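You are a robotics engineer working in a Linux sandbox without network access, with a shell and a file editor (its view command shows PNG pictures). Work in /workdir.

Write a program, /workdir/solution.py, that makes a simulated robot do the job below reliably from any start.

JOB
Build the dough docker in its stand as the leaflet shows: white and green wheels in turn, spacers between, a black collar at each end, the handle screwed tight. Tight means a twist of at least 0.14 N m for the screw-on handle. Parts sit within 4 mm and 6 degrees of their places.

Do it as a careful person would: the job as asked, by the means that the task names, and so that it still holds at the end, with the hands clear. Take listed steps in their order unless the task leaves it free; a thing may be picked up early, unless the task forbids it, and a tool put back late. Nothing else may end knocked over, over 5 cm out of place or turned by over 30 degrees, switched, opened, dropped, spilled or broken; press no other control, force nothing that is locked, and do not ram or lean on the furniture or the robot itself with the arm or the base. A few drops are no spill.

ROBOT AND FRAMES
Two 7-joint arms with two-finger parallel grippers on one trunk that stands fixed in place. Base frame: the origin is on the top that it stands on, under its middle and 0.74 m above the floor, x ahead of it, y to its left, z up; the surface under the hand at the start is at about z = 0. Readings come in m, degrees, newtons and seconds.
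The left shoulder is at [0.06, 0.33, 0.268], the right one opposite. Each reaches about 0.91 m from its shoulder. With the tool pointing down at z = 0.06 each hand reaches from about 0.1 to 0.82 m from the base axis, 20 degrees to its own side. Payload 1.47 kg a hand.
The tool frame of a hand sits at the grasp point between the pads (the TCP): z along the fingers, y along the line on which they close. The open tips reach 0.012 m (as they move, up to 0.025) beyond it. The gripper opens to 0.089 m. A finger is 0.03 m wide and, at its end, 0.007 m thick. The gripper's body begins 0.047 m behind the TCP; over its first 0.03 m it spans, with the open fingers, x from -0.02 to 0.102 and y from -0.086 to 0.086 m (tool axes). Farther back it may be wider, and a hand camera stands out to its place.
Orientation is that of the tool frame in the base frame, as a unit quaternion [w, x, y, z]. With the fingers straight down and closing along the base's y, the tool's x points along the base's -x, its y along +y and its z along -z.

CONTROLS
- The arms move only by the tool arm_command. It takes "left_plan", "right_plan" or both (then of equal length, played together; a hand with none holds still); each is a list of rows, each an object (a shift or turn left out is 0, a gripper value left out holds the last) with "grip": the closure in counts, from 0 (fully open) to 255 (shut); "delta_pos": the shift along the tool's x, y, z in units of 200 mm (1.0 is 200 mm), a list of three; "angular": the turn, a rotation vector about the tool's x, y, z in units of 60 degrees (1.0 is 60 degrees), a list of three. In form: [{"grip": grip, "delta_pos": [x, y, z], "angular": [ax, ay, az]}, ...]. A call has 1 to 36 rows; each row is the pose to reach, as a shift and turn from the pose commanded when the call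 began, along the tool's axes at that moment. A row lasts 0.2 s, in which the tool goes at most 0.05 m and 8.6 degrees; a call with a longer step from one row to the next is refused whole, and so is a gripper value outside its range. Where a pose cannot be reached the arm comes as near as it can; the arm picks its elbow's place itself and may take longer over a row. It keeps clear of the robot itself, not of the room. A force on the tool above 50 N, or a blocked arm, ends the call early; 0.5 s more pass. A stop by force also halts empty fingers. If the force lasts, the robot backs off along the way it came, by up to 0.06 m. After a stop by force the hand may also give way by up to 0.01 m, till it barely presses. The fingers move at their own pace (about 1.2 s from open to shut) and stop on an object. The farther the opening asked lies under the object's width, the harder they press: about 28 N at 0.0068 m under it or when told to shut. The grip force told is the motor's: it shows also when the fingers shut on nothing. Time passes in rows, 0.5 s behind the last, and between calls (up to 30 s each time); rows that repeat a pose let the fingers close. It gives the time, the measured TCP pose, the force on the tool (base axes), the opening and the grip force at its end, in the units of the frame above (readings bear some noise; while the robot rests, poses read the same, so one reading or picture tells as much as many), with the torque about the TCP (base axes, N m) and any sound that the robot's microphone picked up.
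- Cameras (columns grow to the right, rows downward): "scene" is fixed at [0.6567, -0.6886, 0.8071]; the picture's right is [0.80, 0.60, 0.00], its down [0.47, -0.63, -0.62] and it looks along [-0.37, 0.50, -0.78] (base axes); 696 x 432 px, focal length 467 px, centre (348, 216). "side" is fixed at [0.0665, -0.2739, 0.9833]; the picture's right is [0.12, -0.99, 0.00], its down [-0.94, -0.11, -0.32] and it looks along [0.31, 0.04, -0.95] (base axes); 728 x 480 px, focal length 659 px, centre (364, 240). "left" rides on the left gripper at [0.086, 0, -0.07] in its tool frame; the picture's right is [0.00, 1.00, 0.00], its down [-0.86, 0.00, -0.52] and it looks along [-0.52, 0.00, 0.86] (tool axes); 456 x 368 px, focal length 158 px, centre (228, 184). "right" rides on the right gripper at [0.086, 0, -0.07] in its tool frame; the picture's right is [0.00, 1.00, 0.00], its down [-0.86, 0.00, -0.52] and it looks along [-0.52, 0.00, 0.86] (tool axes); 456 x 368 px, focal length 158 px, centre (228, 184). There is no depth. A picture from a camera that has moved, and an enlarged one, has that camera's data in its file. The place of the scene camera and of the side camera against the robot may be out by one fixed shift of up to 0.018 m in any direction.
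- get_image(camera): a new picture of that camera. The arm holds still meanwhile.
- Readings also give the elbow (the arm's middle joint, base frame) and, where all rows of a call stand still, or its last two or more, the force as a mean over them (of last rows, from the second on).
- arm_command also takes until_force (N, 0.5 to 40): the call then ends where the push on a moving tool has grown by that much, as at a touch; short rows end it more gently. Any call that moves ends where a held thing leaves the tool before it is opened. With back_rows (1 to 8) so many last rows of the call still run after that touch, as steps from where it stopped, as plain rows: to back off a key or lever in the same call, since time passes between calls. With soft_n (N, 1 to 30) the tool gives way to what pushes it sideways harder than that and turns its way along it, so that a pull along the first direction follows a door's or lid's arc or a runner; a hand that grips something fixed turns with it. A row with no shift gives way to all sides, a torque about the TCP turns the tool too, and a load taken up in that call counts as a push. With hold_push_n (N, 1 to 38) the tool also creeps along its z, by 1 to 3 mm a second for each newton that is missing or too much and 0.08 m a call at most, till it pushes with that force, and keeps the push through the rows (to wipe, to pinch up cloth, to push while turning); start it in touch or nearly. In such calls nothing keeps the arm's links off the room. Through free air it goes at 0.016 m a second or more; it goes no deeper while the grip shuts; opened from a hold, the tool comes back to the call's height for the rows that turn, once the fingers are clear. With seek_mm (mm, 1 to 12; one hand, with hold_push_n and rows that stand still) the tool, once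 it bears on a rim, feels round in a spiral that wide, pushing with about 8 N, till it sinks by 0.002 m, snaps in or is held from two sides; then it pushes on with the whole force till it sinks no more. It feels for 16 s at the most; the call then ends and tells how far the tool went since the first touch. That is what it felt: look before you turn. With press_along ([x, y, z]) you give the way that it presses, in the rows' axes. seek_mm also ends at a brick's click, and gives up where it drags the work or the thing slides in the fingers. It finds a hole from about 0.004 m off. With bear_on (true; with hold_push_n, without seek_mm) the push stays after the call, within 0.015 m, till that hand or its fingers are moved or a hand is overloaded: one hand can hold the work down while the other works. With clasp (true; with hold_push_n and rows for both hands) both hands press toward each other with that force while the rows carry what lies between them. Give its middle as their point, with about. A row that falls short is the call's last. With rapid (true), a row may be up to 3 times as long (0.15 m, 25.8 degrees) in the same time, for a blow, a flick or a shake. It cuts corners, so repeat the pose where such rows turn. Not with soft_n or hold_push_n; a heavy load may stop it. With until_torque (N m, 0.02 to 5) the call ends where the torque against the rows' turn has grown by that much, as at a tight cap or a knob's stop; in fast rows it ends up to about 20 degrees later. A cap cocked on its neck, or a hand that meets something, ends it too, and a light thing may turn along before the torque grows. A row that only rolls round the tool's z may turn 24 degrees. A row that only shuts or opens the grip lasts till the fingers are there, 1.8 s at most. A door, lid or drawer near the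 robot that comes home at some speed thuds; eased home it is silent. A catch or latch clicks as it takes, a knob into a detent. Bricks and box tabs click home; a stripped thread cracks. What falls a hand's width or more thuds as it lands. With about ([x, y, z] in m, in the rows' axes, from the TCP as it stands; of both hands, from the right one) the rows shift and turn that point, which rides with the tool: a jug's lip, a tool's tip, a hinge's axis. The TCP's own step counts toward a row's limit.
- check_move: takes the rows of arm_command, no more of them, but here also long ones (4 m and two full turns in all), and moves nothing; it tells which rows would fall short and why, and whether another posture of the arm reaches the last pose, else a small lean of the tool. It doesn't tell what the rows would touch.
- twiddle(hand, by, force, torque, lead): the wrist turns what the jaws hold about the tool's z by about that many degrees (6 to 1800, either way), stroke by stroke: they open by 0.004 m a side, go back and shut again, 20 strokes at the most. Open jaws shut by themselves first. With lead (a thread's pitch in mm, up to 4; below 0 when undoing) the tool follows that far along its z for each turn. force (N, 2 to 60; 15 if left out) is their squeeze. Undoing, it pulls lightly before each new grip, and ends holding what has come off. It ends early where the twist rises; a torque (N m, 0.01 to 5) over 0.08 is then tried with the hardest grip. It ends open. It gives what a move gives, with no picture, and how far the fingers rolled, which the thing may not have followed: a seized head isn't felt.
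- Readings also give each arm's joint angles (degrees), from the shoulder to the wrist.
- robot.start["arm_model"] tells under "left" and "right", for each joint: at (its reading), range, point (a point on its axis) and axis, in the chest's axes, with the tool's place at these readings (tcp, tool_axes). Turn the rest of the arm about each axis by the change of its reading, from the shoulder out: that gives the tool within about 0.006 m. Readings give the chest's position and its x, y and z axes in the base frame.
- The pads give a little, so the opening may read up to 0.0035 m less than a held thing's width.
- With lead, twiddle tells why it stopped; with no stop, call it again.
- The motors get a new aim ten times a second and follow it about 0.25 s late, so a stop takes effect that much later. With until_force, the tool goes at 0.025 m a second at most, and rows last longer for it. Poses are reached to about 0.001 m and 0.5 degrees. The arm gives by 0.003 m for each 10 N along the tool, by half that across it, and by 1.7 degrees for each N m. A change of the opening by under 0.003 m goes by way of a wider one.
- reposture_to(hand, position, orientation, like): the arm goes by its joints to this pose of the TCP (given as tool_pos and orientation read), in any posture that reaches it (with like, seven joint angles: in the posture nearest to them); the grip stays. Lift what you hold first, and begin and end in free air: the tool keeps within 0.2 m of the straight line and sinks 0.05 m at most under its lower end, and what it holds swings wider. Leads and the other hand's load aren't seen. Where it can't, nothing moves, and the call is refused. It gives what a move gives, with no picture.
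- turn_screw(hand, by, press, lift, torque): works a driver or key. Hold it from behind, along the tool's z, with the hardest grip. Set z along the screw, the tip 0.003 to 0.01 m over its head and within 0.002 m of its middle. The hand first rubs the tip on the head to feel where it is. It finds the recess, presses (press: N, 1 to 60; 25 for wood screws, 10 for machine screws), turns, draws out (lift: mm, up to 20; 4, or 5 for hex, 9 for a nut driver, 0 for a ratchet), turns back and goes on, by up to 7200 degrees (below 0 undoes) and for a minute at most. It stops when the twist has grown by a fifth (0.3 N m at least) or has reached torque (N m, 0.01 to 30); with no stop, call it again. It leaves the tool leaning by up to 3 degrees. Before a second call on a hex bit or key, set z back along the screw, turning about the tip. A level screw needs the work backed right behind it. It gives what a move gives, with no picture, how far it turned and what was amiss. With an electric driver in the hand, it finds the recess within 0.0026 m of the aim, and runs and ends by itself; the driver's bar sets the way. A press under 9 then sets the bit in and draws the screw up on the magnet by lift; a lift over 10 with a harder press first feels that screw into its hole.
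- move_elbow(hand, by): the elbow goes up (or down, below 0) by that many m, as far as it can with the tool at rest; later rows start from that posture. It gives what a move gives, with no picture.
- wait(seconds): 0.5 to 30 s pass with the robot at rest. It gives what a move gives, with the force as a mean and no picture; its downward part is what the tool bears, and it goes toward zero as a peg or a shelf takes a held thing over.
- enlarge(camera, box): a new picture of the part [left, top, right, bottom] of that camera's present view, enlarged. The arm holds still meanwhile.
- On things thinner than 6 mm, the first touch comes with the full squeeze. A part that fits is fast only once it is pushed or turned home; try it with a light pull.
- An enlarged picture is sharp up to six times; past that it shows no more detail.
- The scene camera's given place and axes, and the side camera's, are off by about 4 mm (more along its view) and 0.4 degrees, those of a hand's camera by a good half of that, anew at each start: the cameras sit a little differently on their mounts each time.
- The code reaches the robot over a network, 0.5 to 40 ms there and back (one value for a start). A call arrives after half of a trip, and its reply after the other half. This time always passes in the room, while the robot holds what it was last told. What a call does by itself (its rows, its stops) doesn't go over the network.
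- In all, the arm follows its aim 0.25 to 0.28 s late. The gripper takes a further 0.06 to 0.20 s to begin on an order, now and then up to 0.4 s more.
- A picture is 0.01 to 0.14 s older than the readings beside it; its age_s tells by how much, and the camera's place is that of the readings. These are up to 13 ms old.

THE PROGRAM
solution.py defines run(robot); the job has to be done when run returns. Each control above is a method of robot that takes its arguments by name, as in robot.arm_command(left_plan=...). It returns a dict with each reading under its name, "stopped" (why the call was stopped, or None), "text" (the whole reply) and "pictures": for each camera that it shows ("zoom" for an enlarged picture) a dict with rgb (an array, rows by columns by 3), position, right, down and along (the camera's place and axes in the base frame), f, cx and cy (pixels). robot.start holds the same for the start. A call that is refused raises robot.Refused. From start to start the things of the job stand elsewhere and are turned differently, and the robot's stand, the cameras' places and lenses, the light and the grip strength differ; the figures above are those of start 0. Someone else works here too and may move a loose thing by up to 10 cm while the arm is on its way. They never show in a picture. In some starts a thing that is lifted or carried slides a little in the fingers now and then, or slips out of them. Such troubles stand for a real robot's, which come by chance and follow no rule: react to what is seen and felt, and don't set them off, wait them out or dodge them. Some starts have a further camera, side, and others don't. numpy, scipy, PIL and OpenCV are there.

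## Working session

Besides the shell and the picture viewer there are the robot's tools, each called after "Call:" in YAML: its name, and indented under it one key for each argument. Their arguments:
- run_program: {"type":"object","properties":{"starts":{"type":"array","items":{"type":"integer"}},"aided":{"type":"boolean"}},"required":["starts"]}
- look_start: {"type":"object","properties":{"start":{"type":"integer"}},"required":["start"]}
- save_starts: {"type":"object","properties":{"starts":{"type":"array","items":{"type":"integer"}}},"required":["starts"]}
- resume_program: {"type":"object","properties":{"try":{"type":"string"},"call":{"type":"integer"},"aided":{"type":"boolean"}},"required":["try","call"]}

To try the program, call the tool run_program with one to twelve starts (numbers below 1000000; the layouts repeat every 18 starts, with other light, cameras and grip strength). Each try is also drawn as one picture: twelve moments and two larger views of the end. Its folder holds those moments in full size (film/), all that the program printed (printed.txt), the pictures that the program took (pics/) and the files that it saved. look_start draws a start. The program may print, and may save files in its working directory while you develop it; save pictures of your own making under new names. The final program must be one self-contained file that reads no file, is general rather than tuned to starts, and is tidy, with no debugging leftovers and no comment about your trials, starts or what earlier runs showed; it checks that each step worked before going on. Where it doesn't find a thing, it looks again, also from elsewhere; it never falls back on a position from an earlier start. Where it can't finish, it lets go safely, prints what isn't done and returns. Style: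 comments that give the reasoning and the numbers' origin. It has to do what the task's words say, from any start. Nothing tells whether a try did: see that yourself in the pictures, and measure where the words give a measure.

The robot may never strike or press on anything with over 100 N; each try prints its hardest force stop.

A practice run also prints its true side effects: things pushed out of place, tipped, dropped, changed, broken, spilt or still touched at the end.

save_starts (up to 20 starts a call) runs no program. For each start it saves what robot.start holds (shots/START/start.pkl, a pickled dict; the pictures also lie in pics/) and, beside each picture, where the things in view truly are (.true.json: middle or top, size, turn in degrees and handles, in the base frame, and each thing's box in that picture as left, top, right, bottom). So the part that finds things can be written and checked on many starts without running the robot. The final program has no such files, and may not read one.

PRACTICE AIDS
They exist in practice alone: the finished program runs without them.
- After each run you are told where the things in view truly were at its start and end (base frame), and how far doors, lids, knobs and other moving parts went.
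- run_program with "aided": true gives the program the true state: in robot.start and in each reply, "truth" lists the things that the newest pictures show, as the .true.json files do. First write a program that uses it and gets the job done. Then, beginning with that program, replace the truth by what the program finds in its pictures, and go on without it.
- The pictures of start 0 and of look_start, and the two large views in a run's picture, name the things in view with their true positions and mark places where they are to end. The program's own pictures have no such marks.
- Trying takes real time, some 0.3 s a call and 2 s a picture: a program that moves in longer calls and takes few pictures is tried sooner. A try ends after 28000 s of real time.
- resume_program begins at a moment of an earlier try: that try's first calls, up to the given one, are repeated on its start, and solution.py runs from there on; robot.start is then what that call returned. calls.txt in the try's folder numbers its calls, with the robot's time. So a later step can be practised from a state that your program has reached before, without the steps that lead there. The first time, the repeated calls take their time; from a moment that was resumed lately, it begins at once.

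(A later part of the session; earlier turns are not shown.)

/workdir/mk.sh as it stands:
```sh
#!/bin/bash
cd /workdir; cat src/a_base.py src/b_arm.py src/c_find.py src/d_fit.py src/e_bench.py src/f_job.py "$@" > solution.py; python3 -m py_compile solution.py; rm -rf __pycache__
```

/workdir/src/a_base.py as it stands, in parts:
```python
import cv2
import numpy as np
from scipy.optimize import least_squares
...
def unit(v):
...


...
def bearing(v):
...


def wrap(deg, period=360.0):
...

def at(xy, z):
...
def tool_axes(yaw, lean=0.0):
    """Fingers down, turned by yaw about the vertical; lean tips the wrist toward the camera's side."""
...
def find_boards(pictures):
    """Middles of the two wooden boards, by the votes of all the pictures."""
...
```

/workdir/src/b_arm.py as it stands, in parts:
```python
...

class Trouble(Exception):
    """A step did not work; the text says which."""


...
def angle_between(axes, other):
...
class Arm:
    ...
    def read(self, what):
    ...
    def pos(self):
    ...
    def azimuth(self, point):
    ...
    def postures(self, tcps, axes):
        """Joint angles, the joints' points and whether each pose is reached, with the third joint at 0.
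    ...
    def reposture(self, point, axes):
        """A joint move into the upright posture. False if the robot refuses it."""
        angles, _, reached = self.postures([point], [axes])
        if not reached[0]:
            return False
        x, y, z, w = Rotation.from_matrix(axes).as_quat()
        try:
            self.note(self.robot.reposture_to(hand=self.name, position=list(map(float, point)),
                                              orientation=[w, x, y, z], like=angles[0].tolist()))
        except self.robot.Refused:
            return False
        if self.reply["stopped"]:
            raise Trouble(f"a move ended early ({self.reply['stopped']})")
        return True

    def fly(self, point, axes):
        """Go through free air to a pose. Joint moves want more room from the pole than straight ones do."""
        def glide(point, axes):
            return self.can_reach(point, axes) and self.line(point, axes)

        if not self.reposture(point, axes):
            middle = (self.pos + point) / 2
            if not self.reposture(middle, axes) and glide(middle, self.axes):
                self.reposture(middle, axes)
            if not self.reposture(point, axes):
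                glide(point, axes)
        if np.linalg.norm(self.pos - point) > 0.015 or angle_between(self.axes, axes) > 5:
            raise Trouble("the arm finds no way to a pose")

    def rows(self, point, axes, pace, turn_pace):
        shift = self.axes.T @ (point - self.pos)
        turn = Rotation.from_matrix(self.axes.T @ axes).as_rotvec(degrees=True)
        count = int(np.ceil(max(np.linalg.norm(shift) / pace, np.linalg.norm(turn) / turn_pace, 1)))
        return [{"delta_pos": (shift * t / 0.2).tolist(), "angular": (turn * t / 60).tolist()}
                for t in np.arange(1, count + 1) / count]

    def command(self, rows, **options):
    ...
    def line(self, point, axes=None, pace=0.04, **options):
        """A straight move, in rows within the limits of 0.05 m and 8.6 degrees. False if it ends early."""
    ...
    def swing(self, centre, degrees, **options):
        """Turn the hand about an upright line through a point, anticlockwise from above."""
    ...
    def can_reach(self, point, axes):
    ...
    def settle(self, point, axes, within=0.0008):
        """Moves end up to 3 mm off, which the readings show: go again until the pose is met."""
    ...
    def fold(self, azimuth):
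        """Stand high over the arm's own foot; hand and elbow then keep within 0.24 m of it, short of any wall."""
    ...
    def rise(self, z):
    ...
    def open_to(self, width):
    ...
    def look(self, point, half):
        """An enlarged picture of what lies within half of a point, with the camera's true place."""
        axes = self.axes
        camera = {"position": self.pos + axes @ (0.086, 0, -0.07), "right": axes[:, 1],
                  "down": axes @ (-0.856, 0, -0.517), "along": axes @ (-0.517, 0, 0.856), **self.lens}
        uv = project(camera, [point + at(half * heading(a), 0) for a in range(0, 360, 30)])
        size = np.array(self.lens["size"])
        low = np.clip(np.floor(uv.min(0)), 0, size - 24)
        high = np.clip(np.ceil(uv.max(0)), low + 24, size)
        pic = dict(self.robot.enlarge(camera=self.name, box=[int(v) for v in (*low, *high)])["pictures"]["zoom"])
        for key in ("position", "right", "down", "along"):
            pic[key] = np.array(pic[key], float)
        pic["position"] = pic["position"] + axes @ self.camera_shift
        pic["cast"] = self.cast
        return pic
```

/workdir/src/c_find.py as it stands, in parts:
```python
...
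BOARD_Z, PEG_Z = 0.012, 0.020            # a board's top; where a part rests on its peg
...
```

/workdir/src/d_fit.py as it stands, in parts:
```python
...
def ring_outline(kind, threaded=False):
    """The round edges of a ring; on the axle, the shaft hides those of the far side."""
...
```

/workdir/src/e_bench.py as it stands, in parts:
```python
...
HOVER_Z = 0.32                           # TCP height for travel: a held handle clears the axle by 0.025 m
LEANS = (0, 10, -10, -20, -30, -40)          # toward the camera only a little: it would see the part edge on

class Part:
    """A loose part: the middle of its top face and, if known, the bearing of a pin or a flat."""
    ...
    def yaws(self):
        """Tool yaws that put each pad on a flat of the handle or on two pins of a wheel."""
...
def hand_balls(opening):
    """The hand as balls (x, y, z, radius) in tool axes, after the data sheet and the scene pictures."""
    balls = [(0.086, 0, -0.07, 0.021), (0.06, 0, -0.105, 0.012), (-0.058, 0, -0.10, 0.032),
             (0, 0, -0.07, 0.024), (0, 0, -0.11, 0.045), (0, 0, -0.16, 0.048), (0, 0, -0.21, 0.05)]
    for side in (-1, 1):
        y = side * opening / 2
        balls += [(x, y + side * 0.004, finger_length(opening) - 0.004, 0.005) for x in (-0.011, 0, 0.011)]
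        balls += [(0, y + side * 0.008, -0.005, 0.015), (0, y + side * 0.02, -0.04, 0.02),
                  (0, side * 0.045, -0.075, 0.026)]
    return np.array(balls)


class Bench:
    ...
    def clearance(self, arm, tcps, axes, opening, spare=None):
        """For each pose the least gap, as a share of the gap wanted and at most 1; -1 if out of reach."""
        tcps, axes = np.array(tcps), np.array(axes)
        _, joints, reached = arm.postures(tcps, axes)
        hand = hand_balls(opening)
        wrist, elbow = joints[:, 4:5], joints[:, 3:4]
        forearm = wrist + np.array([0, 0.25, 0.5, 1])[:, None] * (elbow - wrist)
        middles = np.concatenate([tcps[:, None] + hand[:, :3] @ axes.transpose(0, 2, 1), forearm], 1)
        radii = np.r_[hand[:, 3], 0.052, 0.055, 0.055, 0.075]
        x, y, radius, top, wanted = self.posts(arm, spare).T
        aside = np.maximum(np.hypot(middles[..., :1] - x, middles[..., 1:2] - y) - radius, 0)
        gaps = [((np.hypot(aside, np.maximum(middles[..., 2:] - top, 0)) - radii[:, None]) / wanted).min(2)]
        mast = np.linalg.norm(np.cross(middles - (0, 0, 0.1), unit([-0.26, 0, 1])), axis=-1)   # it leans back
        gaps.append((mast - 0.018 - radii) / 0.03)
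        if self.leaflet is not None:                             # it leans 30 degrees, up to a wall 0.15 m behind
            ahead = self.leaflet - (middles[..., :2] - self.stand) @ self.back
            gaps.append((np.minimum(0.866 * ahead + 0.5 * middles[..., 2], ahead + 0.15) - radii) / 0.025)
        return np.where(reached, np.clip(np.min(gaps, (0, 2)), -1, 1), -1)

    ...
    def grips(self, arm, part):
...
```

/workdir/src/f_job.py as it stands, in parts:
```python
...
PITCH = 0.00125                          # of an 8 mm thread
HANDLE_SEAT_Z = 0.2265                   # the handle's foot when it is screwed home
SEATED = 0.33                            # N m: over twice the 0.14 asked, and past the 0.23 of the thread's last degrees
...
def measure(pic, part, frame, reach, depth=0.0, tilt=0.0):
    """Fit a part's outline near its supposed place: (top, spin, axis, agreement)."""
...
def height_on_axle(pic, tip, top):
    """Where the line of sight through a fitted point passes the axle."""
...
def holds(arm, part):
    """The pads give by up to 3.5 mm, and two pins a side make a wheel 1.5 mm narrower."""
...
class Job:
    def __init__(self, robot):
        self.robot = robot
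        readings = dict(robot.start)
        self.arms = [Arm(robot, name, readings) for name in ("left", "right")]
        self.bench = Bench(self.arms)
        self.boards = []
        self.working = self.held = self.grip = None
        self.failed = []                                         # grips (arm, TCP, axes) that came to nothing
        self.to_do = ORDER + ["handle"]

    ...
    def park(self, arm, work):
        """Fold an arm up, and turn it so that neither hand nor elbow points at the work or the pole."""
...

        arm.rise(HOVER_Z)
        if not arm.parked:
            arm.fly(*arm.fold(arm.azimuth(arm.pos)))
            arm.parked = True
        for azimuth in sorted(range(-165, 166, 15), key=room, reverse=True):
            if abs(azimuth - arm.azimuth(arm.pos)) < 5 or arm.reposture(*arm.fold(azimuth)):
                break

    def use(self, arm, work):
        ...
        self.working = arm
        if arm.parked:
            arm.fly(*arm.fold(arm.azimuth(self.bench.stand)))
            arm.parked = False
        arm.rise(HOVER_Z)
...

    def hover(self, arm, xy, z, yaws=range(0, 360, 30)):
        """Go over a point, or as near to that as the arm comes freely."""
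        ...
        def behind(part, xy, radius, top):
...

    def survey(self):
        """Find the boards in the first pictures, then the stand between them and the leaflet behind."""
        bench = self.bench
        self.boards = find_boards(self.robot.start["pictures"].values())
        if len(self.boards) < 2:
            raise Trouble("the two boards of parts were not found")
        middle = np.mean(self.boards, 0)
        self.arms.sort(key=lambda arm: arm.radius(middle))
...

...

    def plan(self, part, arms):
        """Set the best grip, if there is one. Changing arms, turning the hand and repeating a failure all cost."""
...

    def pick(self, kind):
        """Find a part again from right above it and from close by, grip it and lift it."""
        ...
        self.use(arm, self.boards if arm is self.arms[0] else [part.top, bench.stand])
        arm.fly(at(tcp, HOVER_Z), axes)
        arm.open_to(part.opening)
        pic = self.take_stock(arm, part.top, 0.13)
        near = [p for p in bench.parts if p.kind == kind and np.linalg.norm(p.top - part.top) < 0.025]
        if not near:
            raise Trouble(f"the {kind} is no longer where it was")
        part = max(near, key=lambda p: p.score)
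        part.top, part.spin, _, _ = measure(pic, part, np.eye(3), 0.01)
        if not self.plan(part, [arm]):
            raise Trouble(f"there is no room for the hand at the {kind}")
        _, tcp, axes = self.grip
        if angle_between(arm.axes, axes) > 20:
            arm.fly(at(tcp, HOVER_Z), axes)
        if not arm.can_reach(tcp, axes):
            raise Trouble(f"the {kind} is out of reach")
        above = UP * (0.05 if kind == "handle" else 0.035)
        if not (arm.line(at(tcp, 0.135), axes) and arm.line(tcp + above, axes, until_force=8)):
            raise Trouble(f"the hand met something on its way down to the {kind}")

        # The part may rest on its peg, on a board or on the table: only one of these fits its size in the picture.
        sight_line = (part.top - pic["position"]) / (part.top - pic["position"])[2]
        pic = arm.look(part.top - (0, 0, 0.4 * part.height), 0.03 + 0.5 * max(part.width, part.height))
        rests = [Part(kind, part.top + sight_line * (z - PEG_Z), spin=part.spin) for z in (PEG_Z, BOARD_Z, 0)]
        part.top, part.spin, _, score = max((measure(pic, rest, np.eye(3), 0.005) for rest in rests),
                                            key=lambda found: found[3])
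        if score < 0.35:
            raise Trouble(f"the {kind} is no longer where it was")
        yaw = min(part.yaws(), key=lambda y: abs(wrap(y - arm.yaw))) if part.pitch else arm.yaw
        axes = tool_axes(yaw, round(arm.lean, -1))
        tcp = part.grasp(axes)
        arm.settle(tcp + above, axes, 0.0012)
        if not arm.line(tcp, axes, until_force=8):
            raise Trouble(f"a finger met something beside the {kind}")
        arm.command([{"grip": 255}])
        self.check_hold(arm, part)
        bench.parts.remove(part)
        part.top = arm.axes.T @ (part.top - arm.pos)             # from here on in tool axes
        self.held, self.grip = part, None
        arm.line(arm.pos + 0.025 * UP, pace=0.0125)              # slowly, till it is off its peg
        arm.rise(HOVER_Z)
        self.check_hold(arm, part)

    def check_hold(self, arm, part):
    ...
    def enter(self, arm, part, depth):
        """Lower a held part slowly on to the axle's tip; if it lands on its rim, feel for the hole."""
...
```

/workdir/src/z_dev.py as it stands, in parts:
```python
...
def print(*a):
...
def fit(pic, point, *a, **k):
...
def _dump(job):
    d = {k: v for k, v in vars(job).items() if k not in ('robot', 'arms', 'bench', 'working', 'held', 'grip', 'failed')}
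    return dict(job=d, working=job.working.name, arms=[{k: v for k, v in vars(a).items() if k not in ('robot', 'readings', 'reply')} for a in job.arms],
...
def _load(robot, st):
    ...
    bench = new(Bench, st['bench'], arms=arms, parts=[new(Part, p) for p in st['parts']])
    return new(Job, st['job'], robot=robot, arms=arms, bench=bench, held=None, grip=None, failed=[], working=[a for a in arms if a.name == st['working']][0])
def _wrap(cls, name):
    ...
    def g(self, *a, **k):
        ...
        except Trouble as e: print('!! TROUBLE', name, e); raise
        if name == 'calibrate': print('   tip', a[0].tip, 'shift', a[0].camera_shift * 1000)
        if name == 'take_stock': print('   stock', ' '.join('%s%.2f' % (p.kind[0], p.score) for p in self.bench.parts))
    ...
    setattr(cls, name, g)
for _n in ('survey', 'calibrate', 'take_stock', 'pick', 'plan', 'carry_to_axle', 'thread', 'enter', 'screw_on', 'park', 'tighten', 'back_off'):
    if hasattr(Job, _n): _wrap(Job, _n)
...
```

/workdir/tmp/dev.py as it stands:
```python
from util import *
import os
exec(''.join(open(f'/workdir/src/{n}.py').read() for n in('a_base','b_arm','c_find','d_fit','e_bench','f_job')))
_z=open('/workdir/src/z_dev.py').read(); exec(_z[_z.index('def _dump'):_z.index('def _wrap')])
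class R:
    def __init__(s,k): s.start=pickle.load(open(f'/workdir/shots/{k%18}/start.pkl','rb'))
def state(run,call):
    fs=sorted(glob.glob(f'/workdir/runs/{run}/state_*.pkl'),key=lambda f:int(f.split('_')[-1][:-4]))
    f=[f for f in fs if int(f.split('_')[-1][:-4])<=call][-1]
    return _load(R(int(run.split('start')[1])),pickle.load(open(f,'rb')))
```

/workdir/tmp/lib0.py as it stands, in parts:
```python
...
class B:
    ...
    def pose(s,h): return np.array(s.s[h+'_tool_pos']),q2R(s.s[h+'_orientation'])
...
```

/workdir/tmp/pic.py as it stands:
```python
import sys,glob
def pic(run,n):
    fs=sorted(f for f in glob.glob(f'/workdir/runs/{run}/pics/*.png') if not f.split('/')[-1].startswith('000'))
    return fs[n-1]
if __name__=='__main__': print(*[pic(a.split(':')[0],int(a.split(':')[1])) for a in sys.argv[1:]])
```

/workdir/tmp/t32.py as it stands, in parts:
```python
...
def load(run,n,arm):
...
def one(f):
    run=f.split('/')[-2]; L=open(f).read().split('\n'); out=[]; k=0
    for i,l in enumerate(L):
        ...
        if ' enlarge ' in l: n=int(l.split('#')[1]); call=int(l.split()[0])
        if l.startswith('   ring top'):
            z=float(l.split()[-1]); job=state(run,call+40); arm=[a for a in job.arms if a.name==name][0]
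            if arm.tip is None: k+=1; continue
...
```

```bash
cd /workdir/tmp; cat > t33.py <<'E'
import pickle
R=pickle.load(open('t32.pkl','rb'))
for r in R:
    if (r[0]==1 and (r[8]<0.31 or r[9]<0.4 or r[7]>1.5)) or (r[0]==0 and (r[8]>0.3 or r[9]>0.3)): print(r[:5],' '.join('%.2f'%x for x in r[5:]))
E
python3 t33.py
```

```text
(0, '018_start130', 19, 4, 'spacer') 15.97 -8.30 2.39 0.51 0.97
(0, '018_start130', 27, 6, 'spacer') 33.00 -7.51 4.97 0.51 0.76
(1, '018_start132', 47, 9, 'white') 42.51 -0.38 0.38 0.38 0.00
(1, '018_start132', 63, 13, 'white') 45.88 -0.78 1.06 0.40 0.00
(1, '018_start132', 71, 15, 'collar') 38.68 4.14 4.29 0.15 0.01
(1, '018_start133', 15, 2, 'white') 26.96 -1.87 1.17 0.30 0.78
(0, '018_start133', 19, 4, 'spacer') 14.30 -9.26 2.36 0.60 0.86
(0, '018_start133', 23, 5, 'white') 28.70 -10.52 5.77 0.32 0.00
(0, '018_start133', 27, 6, 'spacer') 15.49 -9.00 2.52 0.54 1.00
(0, '018_start133', 35, 8, 'spacer') 41.79 -8.76 7.88 0.38 0.33
(1, '018_start133', 47, 10, 'white') 41.54 -1.18 1.04 0.34 0.04
(0, '018_start133', 51, 12, 'spacer') 41.30 -7.92 7.03 0.33 0.27
(1, '018_start133', 63, 14, 'white') 44.10 -0.76 0.76 0.36 0.01
(1, '018_start133', 71, 16, 'collar') 37.19 2.81 3.71 0.16 0.03
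(0, '018_start134', 35, 8, 'spacer') 2.94 -1.82 0.31 0.56 0.93
(0, '018_start134', 43, 10, 'spacer') 41.01 -8.16 7.16 0.40 0.35
(1, '018_start134', 47, 10, 'white') 26.44 -1.65 0.90 0.39 0.09
(0, '018_start134', 51, 12, 'spacer') 14.39 -6.23 1.64 0.50 0.92
(1, '018_start134', 63, 14, 'white') 46.86 -1.13 1.21 0.40 0.00
(1, '018_start134', 71, 16, 'collar') 39.40 3.17 3.95 0.15 0.03
(1, '018_start135', 63, 13, 'white') 45.08 -0.59 0.82 0.41 0.37
(1, '018_start135', 71, 15, 'collar') 37.28 4.43 4.57 0.14 0.05
(1, '018_start136', 71, 15, 'collar') 37.76 4.36 4.13 0.16 0.04
(1, '018_start137', 71, 15, 'collar') 39.15 3.96 4.14 0.16 0.02
(1, '018_start138', 47, 9, 'white') 42.93 -1.17 1.22 0.40 0.07
(1, '018_start138', 65, 13, 'white') 44.48 -1.18 1.19 0.43 0.03
(1, '018_start138', 73, 15, 'collar') 38.27 4.10 4.30 0.15 0.01
(1, '018_start139', 47, 9, 'white') 42.65 -0.14 0.26 0.39 0.03
(1, '018_start139', 59, 12, 'spacer') 53.78 -1.25 1.77 0.56 0.60
(1, '018_start139', 63, 13, 'white') 45.26 -0.67 0.78 0.39 0.01
(1, '018_start139', 71, 15, 'collar') 38.13 3.77 4.11 0.16 0.02
(1, '018_start140', 71, 15, 'collar') 37.62 4.45 4.37 0.15 0.04
(0, '018_start141', 27, 6, 'spacer') 4.41 -8.82 0.70 0.71 1.00
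(0, '018_start141', 35, 8, 'spacer') 34.14 -7.70 5.29 0.39 0.70
(0, '018_start141', 43, 10, 'spacer') 5.68 -6.02 0.63 0.65 1.00
(0, '018_start141', 43, 11, 'green') 5.68 5.53 0.67 0.27 0.45
(1, '018_start141', 47, 11, 'white') 51.91 -0.74 1.00 0.35 0.00
(1, '018_start141', 63, 16, 'white') 44.17 -0.72 0.70 0.40 0.00
(1, '018_start141', 71, 18, 'collar') 37.35 4.01 3.96 0.15 0.00
```

```bash
cd /workdir/tmp; python3 - <<'E'
s=open('t32.py').read()
s=s.replace("out=[]; k=0","out=[]; k=0; last=None").replace("if l.startswith('   ring top'):\n","if l.startswith('   ring top') and n!=last and k<15:\n            last=n\n")
open('t32.py','w').write(s)
E
python3 t32.py; python3 t33.py
```

```text
collar 1 0 3 dz -14.65..-8.21..3.30 off 0.50..0.90..0.95 score 0.36..0.38..0.39 col 1.00..1.00..1.00
collar 1 12 2 dz -1.27..-1.15..-1.03 off 0.36..0.42..0.48 score 0.44..0.49..0.54 col 1.00..1.00..1.00
collar 1 22 16 dz -1.24..-0.67..1.32 off 0.28..0.74..1.26 score 0.42..0.53..0.56 col 1.00..1.00..1.00
collar 0 22 10 dz -4.81..-4.25..-3.64 off 4.16..4.79..5.29 score 0.15..0.17..0.18 col 0.10..0.18..0.22
spacer 1 0 5 dz -12.97..-4.53..0.40 off 0.12..0.45..0.80 score 0.63..0.68..0.72 col 0.93..1.00..1.00
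spacer 1 12 8 dz -4.80..-0.51..1.11 off 0.17..0.45..1.04 score 0.61..0.67..0.70 col 1.00..1.00..1.00
spacer 1 22 49 dz -1.25..-0.45..0.87 off 0.15..0.55..1.77 score 0.55..0.62..0.68 col 0.51..1.00..1.00
spacer 0 22 63 dz -9.20..0.66..9.03 off 0.16..3.73..8.29 score 0.12..0.17..0.23 col 0.00..0.00..0.00
white 1 22 42 dz -1.87..-0.58..0.96 off 0.16..0.71..1.22 score 0.30..0.38..0.44 col 0.00..0.55..0.84
white 0 0 5 dz -24.11..1.38..15.79 off 0.12..0.67..1.69 score 0.23..0.26..0.27 col 0.00..0.00..0.00
white 0 12 3 dz -9.85..-9.60..-5.89 off 1.68..2.74..3.02 score 0.26..0.26..0.28 col 0.00..0.00..0.00
white 0 22 34 dz -10.30..-6.60..0.45 off 2.38..5.61..8.29 score 0.17..0.24..0.29 col 0.00..0.00..0.12
green 1 22 31 dz -1.61..-0.32..0.53 off 0.16..0.62..1.09 score 0.39..0.45..0.54 col 0.70..0.98..1.00
green 0 0 3 dz 1.06..11.91..61.72 off 0.29..2.44..7.08 score 0.23..0.24..0.24 col 0.00..0.00..0.03
green 0 12 5 dz -10.58..-2.07..8.28 off 0.61..2.67..3.62 score 0.24..0.26..0.29 col 0.00..0.00..0.00
green 0 22 23 dz -10.35..-5.62..3.42 off 1.97..4.86..7.88 score 0.15..0.23..0.29 col 0.00..0.00..0.00
(1, '018_start132', 47, 9, 'white') 42.51 -0.38 0.38 0.38 0.00
(1, '018_start132', 63, 13, 'white') 45.88 -0.78 1.06 0.40 0.00
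(1, '018_start133', 15, 1, 'white') 26.96 -1.87 1.17 0.30 0.78
(1, '018_start133', 47, 9, 'white') 41.54 -1.18 1.04 0.34 0.04
(1, '018_start133', 63, 13, 'white') 44.10 -0.76 0.76 0.36 0.01
(1, '018_start134', 47, 9, 'white') 26.44 -1.65 0.90 0.39 0.09
(1, '018_start134', 63, 13, 'white') 46.86 -1.13 1.21 0.40 0.00
(1, '018_start135', 63, 13, 'white') 45.08 -0.59 0.82 0.41 0.37
(1, '018_start138', 47, 9, 'white') 42.93 -1.17 1.22 0.40 0.07
(1, '018_start138', 65, 13, 'white') 44.48 -1.18 1.19 0.43 0.03
(1, '018_start139', 47, 9, 'white') 42.65 -0.14 0.26 0.39 0.03
(1, '018_start139', 59, 12, 'spacer') 53.78 -1.25 1.77 0.56 0.60
(1, '018_start139', 63, 13, 'white') 45.26 -0.67 0.78 0.39 0.01
(1, '018_start141', 47, 9, 'white') 51.91 -0.74 1.00 0.35 0.00
(1, '018_start141', 63, 13, 'white') 44.17 -0.72 0.70 0.40 0.00
```

```bash
cd /workdir; cp -r src src_018; python3 - <<'E'
import re
def sub(path, old, new, count=1):
    s=open(path).read()
    assert s.count(old)>=1, (path, old[:60])
    if count==1: assert s.count(old)==1, ('many', old[:60])
    open(path,'w').write(s.replace(old,new))
B='src/b_arm.py'; J='src/f_job.py'; E_='src/e_bench.py'
s=open(B).read()
a=s.index('    def fly(self, point, axes):'); b=s.index('    def rows(self')
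s=s[:a]+'''    def fly(self, *poses):
        """Go through free air to the first of some poses (TCP, axes) that the robot finds a way to."""
        def glide(point, axes):
            return self.can_reach(point, axes) and self.line(point, axes)

        if any(self.reposture(*pose) for pose in poses[:12]):
            return
        # Joint moves want more room from the pole than straight ones, and a leaning wrist can't pass its own arm.
        for point, axes in poses[:4]:
            halfway, upright = (self.pos + point) / 2, tool_axes(bearing(axes[:, 1]) - 90)
            if not self.reposture(halfway, upright) and glide(halfway, self.axes):
                self.reposture(halfway, upright)
            if self.reposture(point, axes) or glide(point, axes):
                return
        raise Trouble("the arm finds no way to where it has to go")

'''+s[b:]
open(B,'w').write(s)
sub(B,'''            raise Trouble(f"a move ended early ({self.reply['stopped']})")
        return True
''','''            raise Trouble(f"a move ended early ({self.reply['stopped']})")
        return np.linalg.norm(self.pos - point) < 0.015 and angle_between(self.axes, axes) < 5
''')
sub(E_,"        _, joints, reached = arm.postures(tcps, axes)\n        hand =","        angles, joints, reached = arm.postures(tcps, axes)\n        hand =")
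sub(E_,"        return np.where(reached, np.clip(np.min(gaps, (0, 2)), -1, 1), -1)",
"""        unfolded = (155 - angles[:, 3]) / 8                      # at 155 degrees the wrist meets its own arm
        return np.where(reached, np.clip(np.minimum(np.min(gaps, (0, 2)), unfolded), -1, 1), -1)""")

sub(J,"arm.fly(*arm.fold(arm.azimuth(arm.pos)))","arm.fly(arm.fold(arm.azimuth(arm.pos)))")
sub(J,"arm.fly(*arm.fold(arm.azimuth(self.bench.stand)))","arm.fly(arm.fold(arm.azimuth(self.bench.stand)))")
sub(J,'''        arm.rise(HOVER_Z)
        for _, tcp, axes in sorted(ranked, key=lambda r: 3 * np.linalg.norm(r[1][:2] - xy) - r[0])[:12]:
            if arm.reposture(tcp, axes):
                return
        if not ranked:
            raise Trouble("there is no place to look from")
        arm.fly(*ranked[0][1:])
''','''        ranked.sort(key=lambda option: 3 * np.linalg.norm(option[1][:2] - xy) - option[0])
        arm.rise(HOVER_Z)
        arm.fly(*(option[1:] for option in ranked))
''')
sub(J,"arm.fly(at(tcp, HOVER_Z), axes)","arm.fly((at(tcp, HOVER_Z), axes))",count=0)
E
grep -n "fly(" src/*.py; python3 - <<'E'
import glob,re,numpy as np
# largest elbow angle seen in any reading of the leaning descents
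E
grep -h "meet the robot\|out of reach" runs/01[78]_*/log.txt | cut -c1-50,120-330 | sort | uniq -c | sort -rn | head -20
```

```text
src/b_arm.py:121:    def fly(self, *poses):
src/f_job.py:68:            arm.fly(arm.fold(arm.azimuth(arm.pos)))
src/f_job.py:80:            arm.fly(arm.fold(arm.azimuth(self.bench.stand)))
src/f_job.py:94:        arm.fly(*(option[1:] for option in ranked))
src/f_job.py:232:        arm.fly((at(tcp, HOVER_Z), axes))
src/f_job.py:244:            arm.fly((at(tcp, HOVER_Z), axes))
src/f_job.py:294:        arm.fly((at(tcp, HOVER_Z), axes))
      1 Trying again: the spacer is out of reach.
      1 70 check_move right hand would fall short: row 5, 0 degrees; another posture of the arm reaches the last pose)
      1 67 check_move right hand would fall short: row 5, 0 degrees; another posture of the arm reaches the last pose)
      1 64 check_move right hand would fall short: row 5, 0 degrees; another posture of the arm reaches the last pose)
      1 61 check_move right hand would fall short: row 5, 0 degrees; another posture of the arm reaches the last pose)
      1 58 check_move right hand would fall short: row 5, 0 degrees; another posture of the arm reaches the last pose)
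      1 55 check_move right hand would fall short: row 5, 7.0 degrees; another posture of the arm reaches the last pose)
      1 52 check_move right hand would fall short: row 5, 6.0 degrees; another posture of the arm reaches the last pose)
      1 49 check_move right hand would fall short: row 5, 5.0 degrees; another posture of the arm reaches the last pose)
      1 46 check_move right hand would fall short: row 5, 2.0 degrees; another posture of the arm reaches the last pose)
      1 43 check_move right hand would fall short: row 5, .0 degrees; another posture of the arm reaches the last pose)
      1 190 check_move right hand would fall short: row 5,.0 degrees; another posture of the arm reaches the last pose)
      1 187 check_move right hand would fall short: row 5,.0 degrees; another posture of the arm reaches the last pose)
      1 184 check_move right hand would fall short: row 5,.0 degrees; another posture of the arm reaches the last pose)
      1 181 check_move right hand would fall short: row 5,.0 degrees; another posture of the arm reaches the last pose)
      1 178 check_move right hand would fall short: row 5,29.0 degrees; another posture of the arm reaches the last pose)
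      1 175 check_move right hand would fall short: row 5,27.0 degrees; another posture of the arm reaches the last pose)
      1 172 check_move right hand would fall short: row 5,29.0 degrees; another posture of the arm reaches the last pose)
      1 169 check_move right hand would fall short: row 5,25.0 degrees; another posture of the arm reaches the last pose)
      1 166 check_move right hand would fall short: row 5,24.0 degrees; another posture of the arm reaches the last pose)
```

```bash
cd /workdir; python3 - <<'E'
J='src/f_job.py'
def sub(old, new):
    s=open(J).read()
    assert s.count(old)==1, (s.count(old), old[:60])
    open(J,'w').write(s.replace(old,new))
def between(first, last, new):
    s=open(J).read(); a=s.index(first); b=s.index(last, a) if last else len(s)
    open(J,'w').write(s[:a]+new+s[b:])

sub('''        self.working = self.held = self.grip = None
        self.failed = []                                         # grips (arm, TCP, axes) that came to nothing
''','''        self.working = self.held = None                          # the arm at work and the part in its hand
        self.aim = self.origin = None                            # (arm, TCP, axes): under way; of the last pick
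        self.failed = []                                         # aims that came to nothing
''')
sub('''    def survey(self):
        """Find the boards in the first pictures, then the stand between them and the leaflet behind."""
        bench = self.bench
        self.boards = find_boards(self.robot.start["pictures"].values())
        if len(self.boards) < 2:
            raise Trouble("the two boards of parts were not found")
        middle''','''    def search_boards(self):
        """The first pictures should show both boards; if not, fold the arms out of the view and look round."""
        pictures = list(self.robot.start["pictures"].values())
        for azimuth in (0, 60, -60, None):
            self.boards = find_boards(pictures)
            if len(self.boards) == 2:
                return
            if azimuth is None:
                raise Trouble("the two boards of parts were not found")
            for arm in self.arms:
                arm.rise(HOVER_Z)
                arm.fly(arm.fold(azimuth), arm.fold(arm.azimuth(arm.pos)))
                arm.parked = True
            pictures += [self.robot.get_image(camera=name)["pictures"][name] for name in ("scene", "left", "right")]

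    def survey(self):
        """Find the boards, then the stand between them, the leaflet behind it and the parts."""
        bench = self.bench
        self.search_boards()
        middle''')
sub('''        if arm.parked:
            arm.fly(arm.fold(arm.azimuth(self.bench.stand)))
''','''        if arm.parked:
            arm.fly(arm.fold(arm.azimuth(np.mean([place[:2] for place in work], 0))))
''')
between('    def plan(self, part, arms):','    def pick(self, kind):','''    def cost(self, arm, tcp, axes):
        """Changing arms, turning the hand and repeating a failure all count against a pose."""
        repeats = sum(arm is other and np.linalg.norm((tcp - place)[:2]) < 0.025 and angle_between(axes, way) < 20
                      for other, place, way in self.failed)
        return 0.8 * (arm is not self.arms[0]) + angle_between(arm.axes, axes) / 1000 + 0.5 * repeats

    def plan(self, part, arms):
        """Aim at the best grip, if there is one, of an arm that also reaches the axle."""
        options = []
        for arm in arms:
            axle = at(self.bench.stand, HOVER_Z)
            if arm is self.arms[0] or arm.postures([axle], [tool_axes(arm.azimuth(axle) + 180)])[2][0]:
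                options += [(merit - self.cost(arm, tcp, axes), arm, tcp, axes)
                            for merit, tcp, axes in self.bench.grips(arm, part)]
        self.aim = max(options, key=lambda option: option[0])[1:] if options else None
        return self.aim is not None

''')
s=open(J).read().replace('self.held, self.grip = part, None','self.held, self.origin, self.aim = part, (arm, tcp, axes), None').replace('self.grip','self.aim'); open(J,'w').write(s)
sub('''        if not ranked:
            raise Trouble("the axle is out of reach")
        _, tcp, axes = ranked[0]
        arm.fly((at(tcp, HOVER_Z), axes))
''','''        ranked.sort(key=lambda option: self.cost(arm, *option[1:]) - option[0])
        arm.fly(*((at(tcp, HOVER_Z), axes) for _, tcp, axes in ranked))
        self.aim = (arm, arm.pos, arm.axes)
''')
between('''        arm.open_to(part.opening)
        self.held = None
        seat =''',None,'''        arm.open_to(part.opening)

    def start_thread(self, arm, part):
        """A quarter turn as the handle was picked up starts the thread; after that it stays on by itself."""
        self.enter(arm, part, 0.010)
        arm.swing(arm.tip, -90, until_torque=0.1)
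        self.check_hold(arm, part)
        arm.open_to(0.044)

    def find_on_axle(self, kind):
        """The part as it sits on the stack or on the thread, or None. Looks from here, then from three sides."""
        arm, part = self.working, Part(kind, None)
        if kind == "handle":
            expected = at(arm.tip, HANDLE_SEAT_Z + part.height + 0.003)
            arm.rise(OVER_HANDLE_Z)
        else:
            expected = at(arm.tip, self.bench.stack_z + part.height)
        for roll in (None, 120, 240, 180):
            if roll is not None:
                self.hover(arm, arm.tip[:2], max(arm.pos[2], HOVER_Z), [arm.azimuth(arm.tip) + roll])
            view = arm.pos + arm.axes @ CAMERA - expected
            if not 0.32 < np.linalg.norm(view[:2]) / view[2] < 2:       # a steeper view doesn't show heights
                continue
            if kind == "handle":
                pic = arm.look(expected - (0, 0, 0.5 * part.height), 0.06)
                top, part.spin, _, score = measure(pic, Part(kind, expected), np.eye(3), 0.008)
                part.top = at(arm.tip, height_on_axle(pic, arm.tip, top))
                if score > 0.35 and np.linalg.norm(np.cross(part.top - top, unit(view))) < 0.003:
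                    return part
            else:                                                # one place lower, it would fit 2 to 8 mm off
                pic = arm.look(expected, 0.05)
                part.top, _, _, score = fit(pic, expected, ring_outline(kind, threaded=True), reach=0.004)
                if score > 0.27 and np.linalg.norm(part.top - expected) < 0.002:
                    return part
        return None

    def tighten(self, arm, handle):
        """Run the handle down in half turns till it stiffens, then ease it on to its seat."""
        z = handle.top[2] - 0.02
        yaw = min(handle.yaws(), key=lambda yaw: abs(wrap(yaw - arm.azimuth(arm.tip) - 250)))
        arm.open_to(0.044)
        arm.fly((at(arm.tip, OVER_HANDLE_Z), tool_axes(yaw)))
        if not arm.line(at(arm.tip, z), tool_axes(yaw), until_force=8):
            raise Trouble("a finger met the handle")
        for _ in range(24):
            arm.settle(at(arm.tip, z), tool_axes(arm.yaw), 0.0012)
            arm.command([{"grip": 255}])
            self.check_hold(arm, handle)
            z -= PITCH / 2
            if not arm.roll(-180, 24, until_torque=0.08):
                for _ in range(16):                              # such a stop turns the hand back by up to 15 degrees
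                    arm.command([{"angular": [0, 0, 2 / 60]}] * 2)
                    if arm.read("torque")[2] > SEATED:
                        arm.open_to(0.06)
                        return
            arm.open_to(0.044)
            arm.roll(90 * round((arm.azimuth(arm.tip) + 270 - arm.yaw) % 360 / 90), 24)
        raise Trouble("the handle does not get tight")

    # ------------------------------------------------------------ the whole

    def back_off(self):
        """Keep what is still held, let go of anything else, and go up."""
        arm = self.working
        if self.aim is not None:
            self.failed.append(self.aim)
        self.aim = None
        if self.held is not None and not holds(arm, self.held):
            self.held = None
        if self.held is None and arm.read("finger_force") > 5:
            arm.open_to(max(arm.read("opening") + 0.018, 0.04))
        arm.rise(HOVER_Z)

    def fit_part(self, kind):
        """Pick up a part and fit it; after a mishap, look again and have another go."""
        lifted = False                                           # if so, a part that has left the hand may be on the axle
        for _ in range(10):
            try:
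                if not lifted:
                    self.pick(kind)
                    lifted = True
                if self.held is not None:
                    (self.start_thread if kind == "handle" else self.thread)(self.working, self.held)
                    self.held = self.aim = None
                part = self.find_on_axle(kind)
                if part is None:
                    lifted = False
                    raise Trouble(f"the {kind} is not on the axle")
                if kind == "handle":
                    self.tighten(self.working, part)
                    part = self.find_on_axle(kind)
                    if part is None or abs(part.top[2] - part.height - HANDLE_SEAT_Z) > 0.003:
                        raise Trouble("the handle is not down on its seat")
                else:
                    self.bench.stack_z += part.height
                    self.working.rise(HOVER_Z)
                return
            except (Trouble, self.robot.Refused) as trouble:
                print(f"Trying again: {trouble}.")
                self.back_off()
        raise Trouble(f"the {kind} could not be fitted")

    def build(self):
        self.survey()
        while self.to_do:
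            self.fit_part(self.to_do[0])
            self.to_do.pop(0)

    def withdraw(self):
        """Set down what is still held, where it came from if the arm gets there, and lift the hand clear."""
        arm = self.working
        if self.held is not None:
            _, tcp, axes = self.origin
            with suppress(Trouble):
                arm.fly((at(tcp, HOVER_Z), axes))
                arm.settle(at(tcp, 0.15), axes)
            arm.line(at(arm.pos, tcp[2] - PEG_Z), until_force=4)
            arm.open_to(self.held.opening)
        if arm is not None:
            arm.rise(0.4)


def run(robot):
    job = Job(robot)
    try:
        job.build()
    except (Trouble, robot.Refused) as trouble:
        print(f"Not done: {trouble}. Still to be fitted: {', '.join(job.to_do)}.")
    job.withdraw()
''')
s=open('src/a_base.py').read().replace('import cv2\n','from contextlib import suppress\n\nimport cv2\n'); open('src/a_base.py','w').write(s)
s=open('src/b_arm.py').read()
s=s.replace('self.pos + axes @ (0.086, 0, -0.07), "right"','self.pos + axes @ CAMERA, "right"').replace('class Trouble(Exception):','CAMERA = (0.086, 0, -0.07)               # in tool axes\n\n\nclass Trouble(Exception):'); open('src/b_arm.py','w').write(s)
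s=open('src/e_bench.py').read()
s=s.replace('LEANS = (0, 10, -10, -20, -30, -40)          #','OVER_HANDLE_Z = 0.345                    # the fingers then clear a handle that stands on the axle\nLEANS = (0, 10, -10, -20, -30, -40)      #').replace('balls = [(0.086, 0, -0.07, 0.021),','balls = [(*CAMERA, 0.021),'); open('src/e_bench.py','w').write(s)
s=open('src/z_dev.py').read()
s=s.replace("'held', 'grip', 'failed')","'held', 'aim', 'origin', 'failed')").replace("held=None, grip=None","held=None, aim=None, origin=None").replace("self.grip","self.aim").replace("'screw_on', 'park'","'start_thread', 'find_on_axle', 'withdraw', 'search_boards', 'park'")
s=s.replace("        if name == 'calibrate':","        if name == 'find_on_axle': print('   on axle', None if r is None else r.top)\n        if name == 'calibrate':")
open('src/z_dev.py','w').write(s)
E
./mk.sh src/z_dev.py; sed -n 1,40p tmp/t25.py
```

```text
from dev import *
L=pickle.load(open('layouts.pkl','rb')); N={'end collar':'collar','spacer':'spacer','fine pin wheel':'white','coarse pin wheel':'green','screw-on handle':'handle'}
for s in range(18):
    job=Job(R(s)); b=job.bench
    B=find_boards(job.robot.start['pictures'].values()); mid=np.mean(B,0)
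    job.arms.sort(key=lambda a:a.radius(mid))
    b.stand=min(map(np.array,[(.3395,-.226),(.339,.156),(.2307,-.0494),(.33,.25)]),key=lambda p:np.linalg.norm(p-mid))
    b.back=heading({0:43,1:-32,2:0,3:-15}[[.3395,.339,.2307,.33].index(b.stand[0])]); b.leaflet=.215
    b.parts=[Part(N[t['name']],at(t['centre'],t['foot_top_z'][1]),1,t['yaw']) for t in L[s] if t['name'] in N]
    for a in job.arms: a.tip=at(b.stand,TIP_Z)
    out=[]
    for kind in ORDER+['handle']:
        for part in job.candidates(kind):
            if job.plan(part,job.arms): break
        else: out.append('NONE '+kind+str(part.top[:2])); continue
        arm,t,ax=job.grip; lean=round(np.degrees(np.arcsin(-ax[2,0]))); m=[g for g in b.grips(arm,part)][0][0]
        ang=arm.postures([t],[ax])[0][0]
        if arm is not job.arms[0] or m<0.6: out.append('%s%s r%.2f lean%d m%.2f J4 %d J7 %d;'%('OTHER ' if arm is not job.arms[0] else '',kind,arm.radius(t),lean,m,ang[3],ang[6]))
        b.parts.remove(part); b.stack_z+=part.height
    print(s,np.linalg.norm(b.stand-mid).round(2),*out)
```

```bash
cd /workdir; python3 - <<'E'
J='src/f_job.py'
s=open(J).read()
s=s.replace("arm.azimuth(arm.tip) - 250)))","arm.azimuth(arm.tip) - 270)))")
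s=s.replace("arm.roll(90 * round((arm.azimuth(arm.tip) + 270 - arm.yaw) % 360 / 90), 24)","arm.roll(90 + 90 * round(wrap(arm.azimuth(arm.tip) + 180 - arm.yaw) / 90), 24)")
open(J,'w').write(s)
s=open('src/e_bench.py').read().replace("OVER_HANDLE_Z = 0.345 ","OVER_HANDLE_Z = 0.36  "); open('src/e_bench.py','w').write(s)
E
./mk.sh src/z_dev.py; cd tmp; sed -i 's/job.grip/job.aim/' t25.py; python3 t25.py
```

```text
0 0.03 collar r0.29 lean-30 m0.51 J4 145 J7 -159; white r0.27 lean-30 m0.50 J4 146 J7 162; OTHER spacer r0.55 lean0 m1.00 J4 108 J7 -15; OTHER spacer r0.50 lean0 m1.00 J4 122 J7 -73; white r0.30 lean-20 m0.56 J4 145 J7 -167; spacer r0.25 lean-40 m0.40 J4 146 J7 -163;
1 0.03 collar r0.29 lean-30 m0.51 J4 145 J7 -159; white r0.28 lean-30 m0.50 J4 146 J7 161; OTHER spacer r0.55 lean0 m1.00 J4 109 J7 -30; OTHER spacer r0.50 lean0 m1.00 J4 122 J7 -73; white r0.30 lean-30 m0.57 J4 146 J7 -152; spacer r0.25 lean-40 m0.40 J4 146 J7 -163;
2 0.04 collar r0.32 lean-40 m0.45 J4 142 J7 -152; spacer r0.27 lean-30 m0.41 J4 147 J7 163; spacer r0.27 lean-30 m0.50 J4 146 J7 -161; spacer r0.29 lean-30 m0.52 J4 145 J7 -156; green r0.36 lean10 m0.58 J4 144 J7 -14;
3 0.03 collar r0.29 lean-40 m0.03 J4 150 J7 -154; spacer r0.22 lean-40 m0.24 J4 148 J7 167; OTHER green r0.47 lean0 m0.93 J4 127 J7 -93; spacer r0.24 lean-40 m0.38 J4 145 J7 167; spacer r0.26 lean-40 m0.41 J4 146 J7 -162; OTHER green r0.39 lean0 m0.99 J4 144 J7 -25;
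4 0.04 OTHER collar r0.70 lean-30 m-0.01 J4 80 J7 -90; OTHER spacer r0.53 lean0 m1.00 J4 114 J7 4; OTHER green r0.57 lean0 m0.98 J4 105 J7 -41; OTHER spacer r0.59 lean-40 m0.40 J4 92 J7 -127; green r0.30 lean-30 m0.52 J4 144 J7 157; OTHER spacer r0.64 lean-40 m-0.17 J4 99 J7 -114; OTHER green r0.65 lean-10 m0.88 J4 89 J7 48; NONE handle[ 0.33  -0.285]
5 0.07 OTHER collar r0.41 lean10 m0.85 J4 131 J7 -10; white r0.26 lean-30 m0.43 J4 147 J7 -164; OTHER spacer r0.54 lean0 m1.00 J4 112 J7 -13; green r0.33 lean10 m0.13 J4 149 J7 -13; OTHER spacer r0.49 lean0 m1.00 J4 123 J7 -69; spacer r0.25 lean-40 m0.39 J4 144 J7 166; green r0.28 lean-30 m0.52 J4 147 J7 -157; spacer r0.30 lean-30 m0.53 J4 141 J7 160; white r0.29 lean-30 m0.49 J4 143 J7 -163; OTHER spacer r0.45 lean0 m1.00 J4 133 J7 -49;
6 0.01 spacer r0.28 lean-30 m0.48 J4 144 J7 166; spacer r0.28 lean-30 m0.50 J4 143 J7 -164; spacer r0.25 lean-40 m0.40 J4 145 J7 165; green r0.31 lean-20 m0.55 J4 147 J7 -156; spacer r0.30 lean-30 m0.53 J4 143 J7 -159; spacer r0.29 lean-30 m0.50 J4 147 J7 156;
7 0.07 OTHER collar r0.40 lean10 m0.85 J4 134 J7 -1; white r0.27 lean-30 m0.49 J4 146 J7 -163; OTHER spacer r0.54 lean0 m1.00 J4 112 J7 -14; green r0.31 lean10 m0.12 J4 152 J7 -12; OTHER spacer r0.49 lean0 m1.00 J4 124 J7 -70; spacer r0.23 lean-40 m0.38 J4 146 J7 -167; green r0.27 lean-40 m0.41 J4 142 J7 -162; spacer r0.24 lean-40 m0.39 J4 145 J7 -166; white r0.30 lean-30 m0.50 J4 141 J7 -162; spacer r0.29 lean-30 m0.49 J4 145 J7 160;
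8 0.07 OTHER collar r0.51 lean-30 m0.64 J4 130 J7 -110; OTHER white r0.52 lean0 m1.00 J4 117 J7 -69; OTHER spacer r0.59 lean0 m1.00 J4 97 J7 -14; spacer r0.28 lean-30 m0.50 J4 145 J7 161; OTHER spacer r0.57 lean-30 m0.59 J4 83 J7 -137; OTHER white r0.47 lean0 m1.00 J4 128 J7 -66; OTHER spacer r0.52 lean-40 m0.50 J4 145 J7 2; white r0.30 lean-30 m0.52 J4 143 J7 -159;
9 0.08 white r0.36 lean-40 m0.35 J4 132 J7 -152; spacer r0.28 lean-40 m0.29 J4 143 J7 -159;
10 0.09 white r0.51 lean-40 m0.46 J4 131 J7 -138; white r0.55 lean-40 m0.12 J4 121 J7 -139;
11 0.04
12 0.03 white r0.29 lean-30 m0.52 J4 147 J7 -155; OTHER spacer r0.53 lean0 m1.00 J4 115 J7 -75; white r0.31 lean-20 m0.59 J4 146 J7 -160; spacer r0.23 lean-40 m0.38 J4 146 J7 167; spacer r0.25 lean-40 m0.39 J4 143 J7 -166; OTHER collar r0.39 lean10 m0.85 J4 135 J7 -1;
13 0.02 OTHER collar r0.41 lean0 m0.90 J4 141 J7 -32; white r0.31 lean-20 m0.59 J4 146 J7 161; OTHER spacer r0.55 lean-40 m0.60 J4 136 J7 10; OTHER white r0.53 lean0 m1.00 J4 115 J7 -42; OTHER spacer r0.52 lean-10 m0.89 J4 118 J7 -99; OTHER spacer r0.46 lean0 m1.00 J4 130 J7 -50; white r0.27 lean-40 m0.41 J4 141 J7 -164;
14 0.03 white r0.27 lean-30 m0.49 J4 145 J7 -164; OTHER spacer r0.69 lean-20 m0.80 J4 80 J7 -67; spacer r0.25 lean-40 m0.41 J4 146 J7 162; spacer r0.30 lean-20 m0.57 J4 147 J7 -165;
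15 0.05 OTHER white r0.54 lean0 m1.00 J4 112 J7 -83; spacer r0.31 lean-20 m0.58 J4 145 J7 -164; OTHER spacer r0.60 lean-20 m0.80 J4 115 J7 -29; white r0.31 lean-20 m0.59 J4 146 J7 -162; OTHER spacer r0.55 lean-40 m0.60 J4 123 J7 -128; OTHER white r0.48 lean0 m1.00 J4 127 J7 -59; OTHER spacer r0.51 lean-40 m0.61 J4 130 J7 -131; white r0.30 lean-20 m0.57 J4 147 J7 -162; OTHER collar r0.49 lean-10 m0.86 J4 127 J7 -77;
16 0.05 collar r0.25 lean-40 m0.30 J4 146 J7 -163; white r0.27 lean-30 m0.48 J4 146 J7 166; OTHER spacer r0.56 lean0 m1.00 J4 106 J7 -14; green r0.32 lean10 m0.13 J4 151 J7 -22; OTHER spacer r0.51 lean0 m1.00 J4 118 J7 -86; OTHER spacer r0.47 lean0 m1.00 J4 129 J7 -52; green r0.30 lean-30 m0.49 J4 140 J7 -162; spacer r0.27 lean-30 m0.50 J4 147 J7 161; white r0.28 lean-30 m0.48 J4 143 J7 -165;
17 0.07 OTHER spacer r0.74 lean-30 m0.26 J4 75 J7 -73; OTHER green r0.54 lean0 m0.83 J4 111 J7 -57; OTHER spacer r0.49 lean0 m1.00 J4 123 J7 -70; white r0.24 lean-40 m0.35 J4 147 J7 -165; spacer r0.26 lean-30 m0.46 J4 147 J7 -165; green r0.26 lean-40 m0.40 J4 147 J7 161; spacer r0.20 lean-40 m-0.38 J4 153 J7 -167; spacer r0.25 lean-40 m0.40 J4 145 J7 164; white r0.29 lean-30 m0.51 J4 142 J7 164; collar r0.30 lean-30 m0.52 J4 145 J7 156;
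```

```bash
cd /workdir; python3 - <<'E'
p='src/e_bench.py'; s=open(p).read()
a=s.index('        unfolded ='); b=s.index('\n\n',a)
s=s[:a]+"        return np.where(reached, np.clip(np.min(gaps, (0, 2)), -1, 1), -1)"+s[b:]
s=s.replace("        angles, joints, reached = arm.postures(tcps, axes)\n        hand =","        _, joints, reached = arm.postures(tcps, axes)\n        hand =")
open(p,'w').write(s)
E
./mk.sh src/z_dev.py; diff src/e_bench.py src_018/e_bench.py; cd tmp; python3 t25.py | cut -c1-330
```

```text
7,8c7
< OVER_HANDLE_Z = 0.36                     # the fingers then clear a handle that stands on the axle
< LEANS = (0, 10, -10, -20, -30, -40)      # toward the camera only a little: it would see the part edge on
---
> LEANS = (0, 10, -10, -20, -30, -40)          # toward the camera only a little: it would see the part edge on
45c44
<     balls = [(*CAMERA, 0.021), (0.06, 0, -0.105, 0.012), (-0.058, 0, -0.10, 0.032),
---
>     balls = [(0.086, 0, -0.07, 0.021), (0.06, 0, -0.105, 0.012), (-0.058, 0, -0.10, 0.032),
0 0.03
1 0.03
2 0.04
3 0.03
4 0.04 collar r0.13 lean-40 m0.40 J4 171 J7 -165; spacer r0.17 lean-30 m0.53 J4 170 J7 -156; spacer r0.14 lean-40 m0.40 J4 168 J7 166; spacer r0.12 lean-40 m0.29 J4 172 J7 -166; green r0.18 lean-40 m0.46 J4 172 J7 156;
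5 0.07 collar r0.25 lean-30 m0.60 J4 169 J7 -138; spacer r0.19 lean-20 m0.60 J4 169 J7 -164;
6 0.01
7 0.07 spacer r0.20 lean-20 m0.60 J4 167 J7 -165;
8 0.07 collar r0.15 lean-30 m0.50 J4 170 J7 -164; spacer r0.18 lean-20 m0.57 J4 170 J7 166; spacer r0.15 lean-30 m0.48 J4 168 J7 167; spacer r0.14 lean-30 m0.48 J4 171 J7 -167;
9 0.08 white r0.36 lean-40 m0.35 J4 132 J7 -152;
10 0.09 white r0.51 lean-40 m0.46 J4 131 J7 -138; white r0.55 lean-40 m0.12 J4 121 J7 -139;
11 0.04
12 0.03
13 0.02 spacer r0.15 lean-30 m0.49 J4 169 J7 165; spacer r0.17 lean-30 m0.57 J4 169 J7 -159;
14 0.03
15 0.05 spacer r0.16 lean-30 m0.51 J4 169 J7 -161; spacer r0.15 lean-30 m0.48 J4 170 J7 167; spacer r0.15 lean-30 m0.49 J4 169 J7 -167; collar r0.17 lean-30 m0.52 J4 169 J7 -159;
16 0.05
17 0.07 spacer r0.16 lean-30 m0.51 J4 169 J7 161;
```

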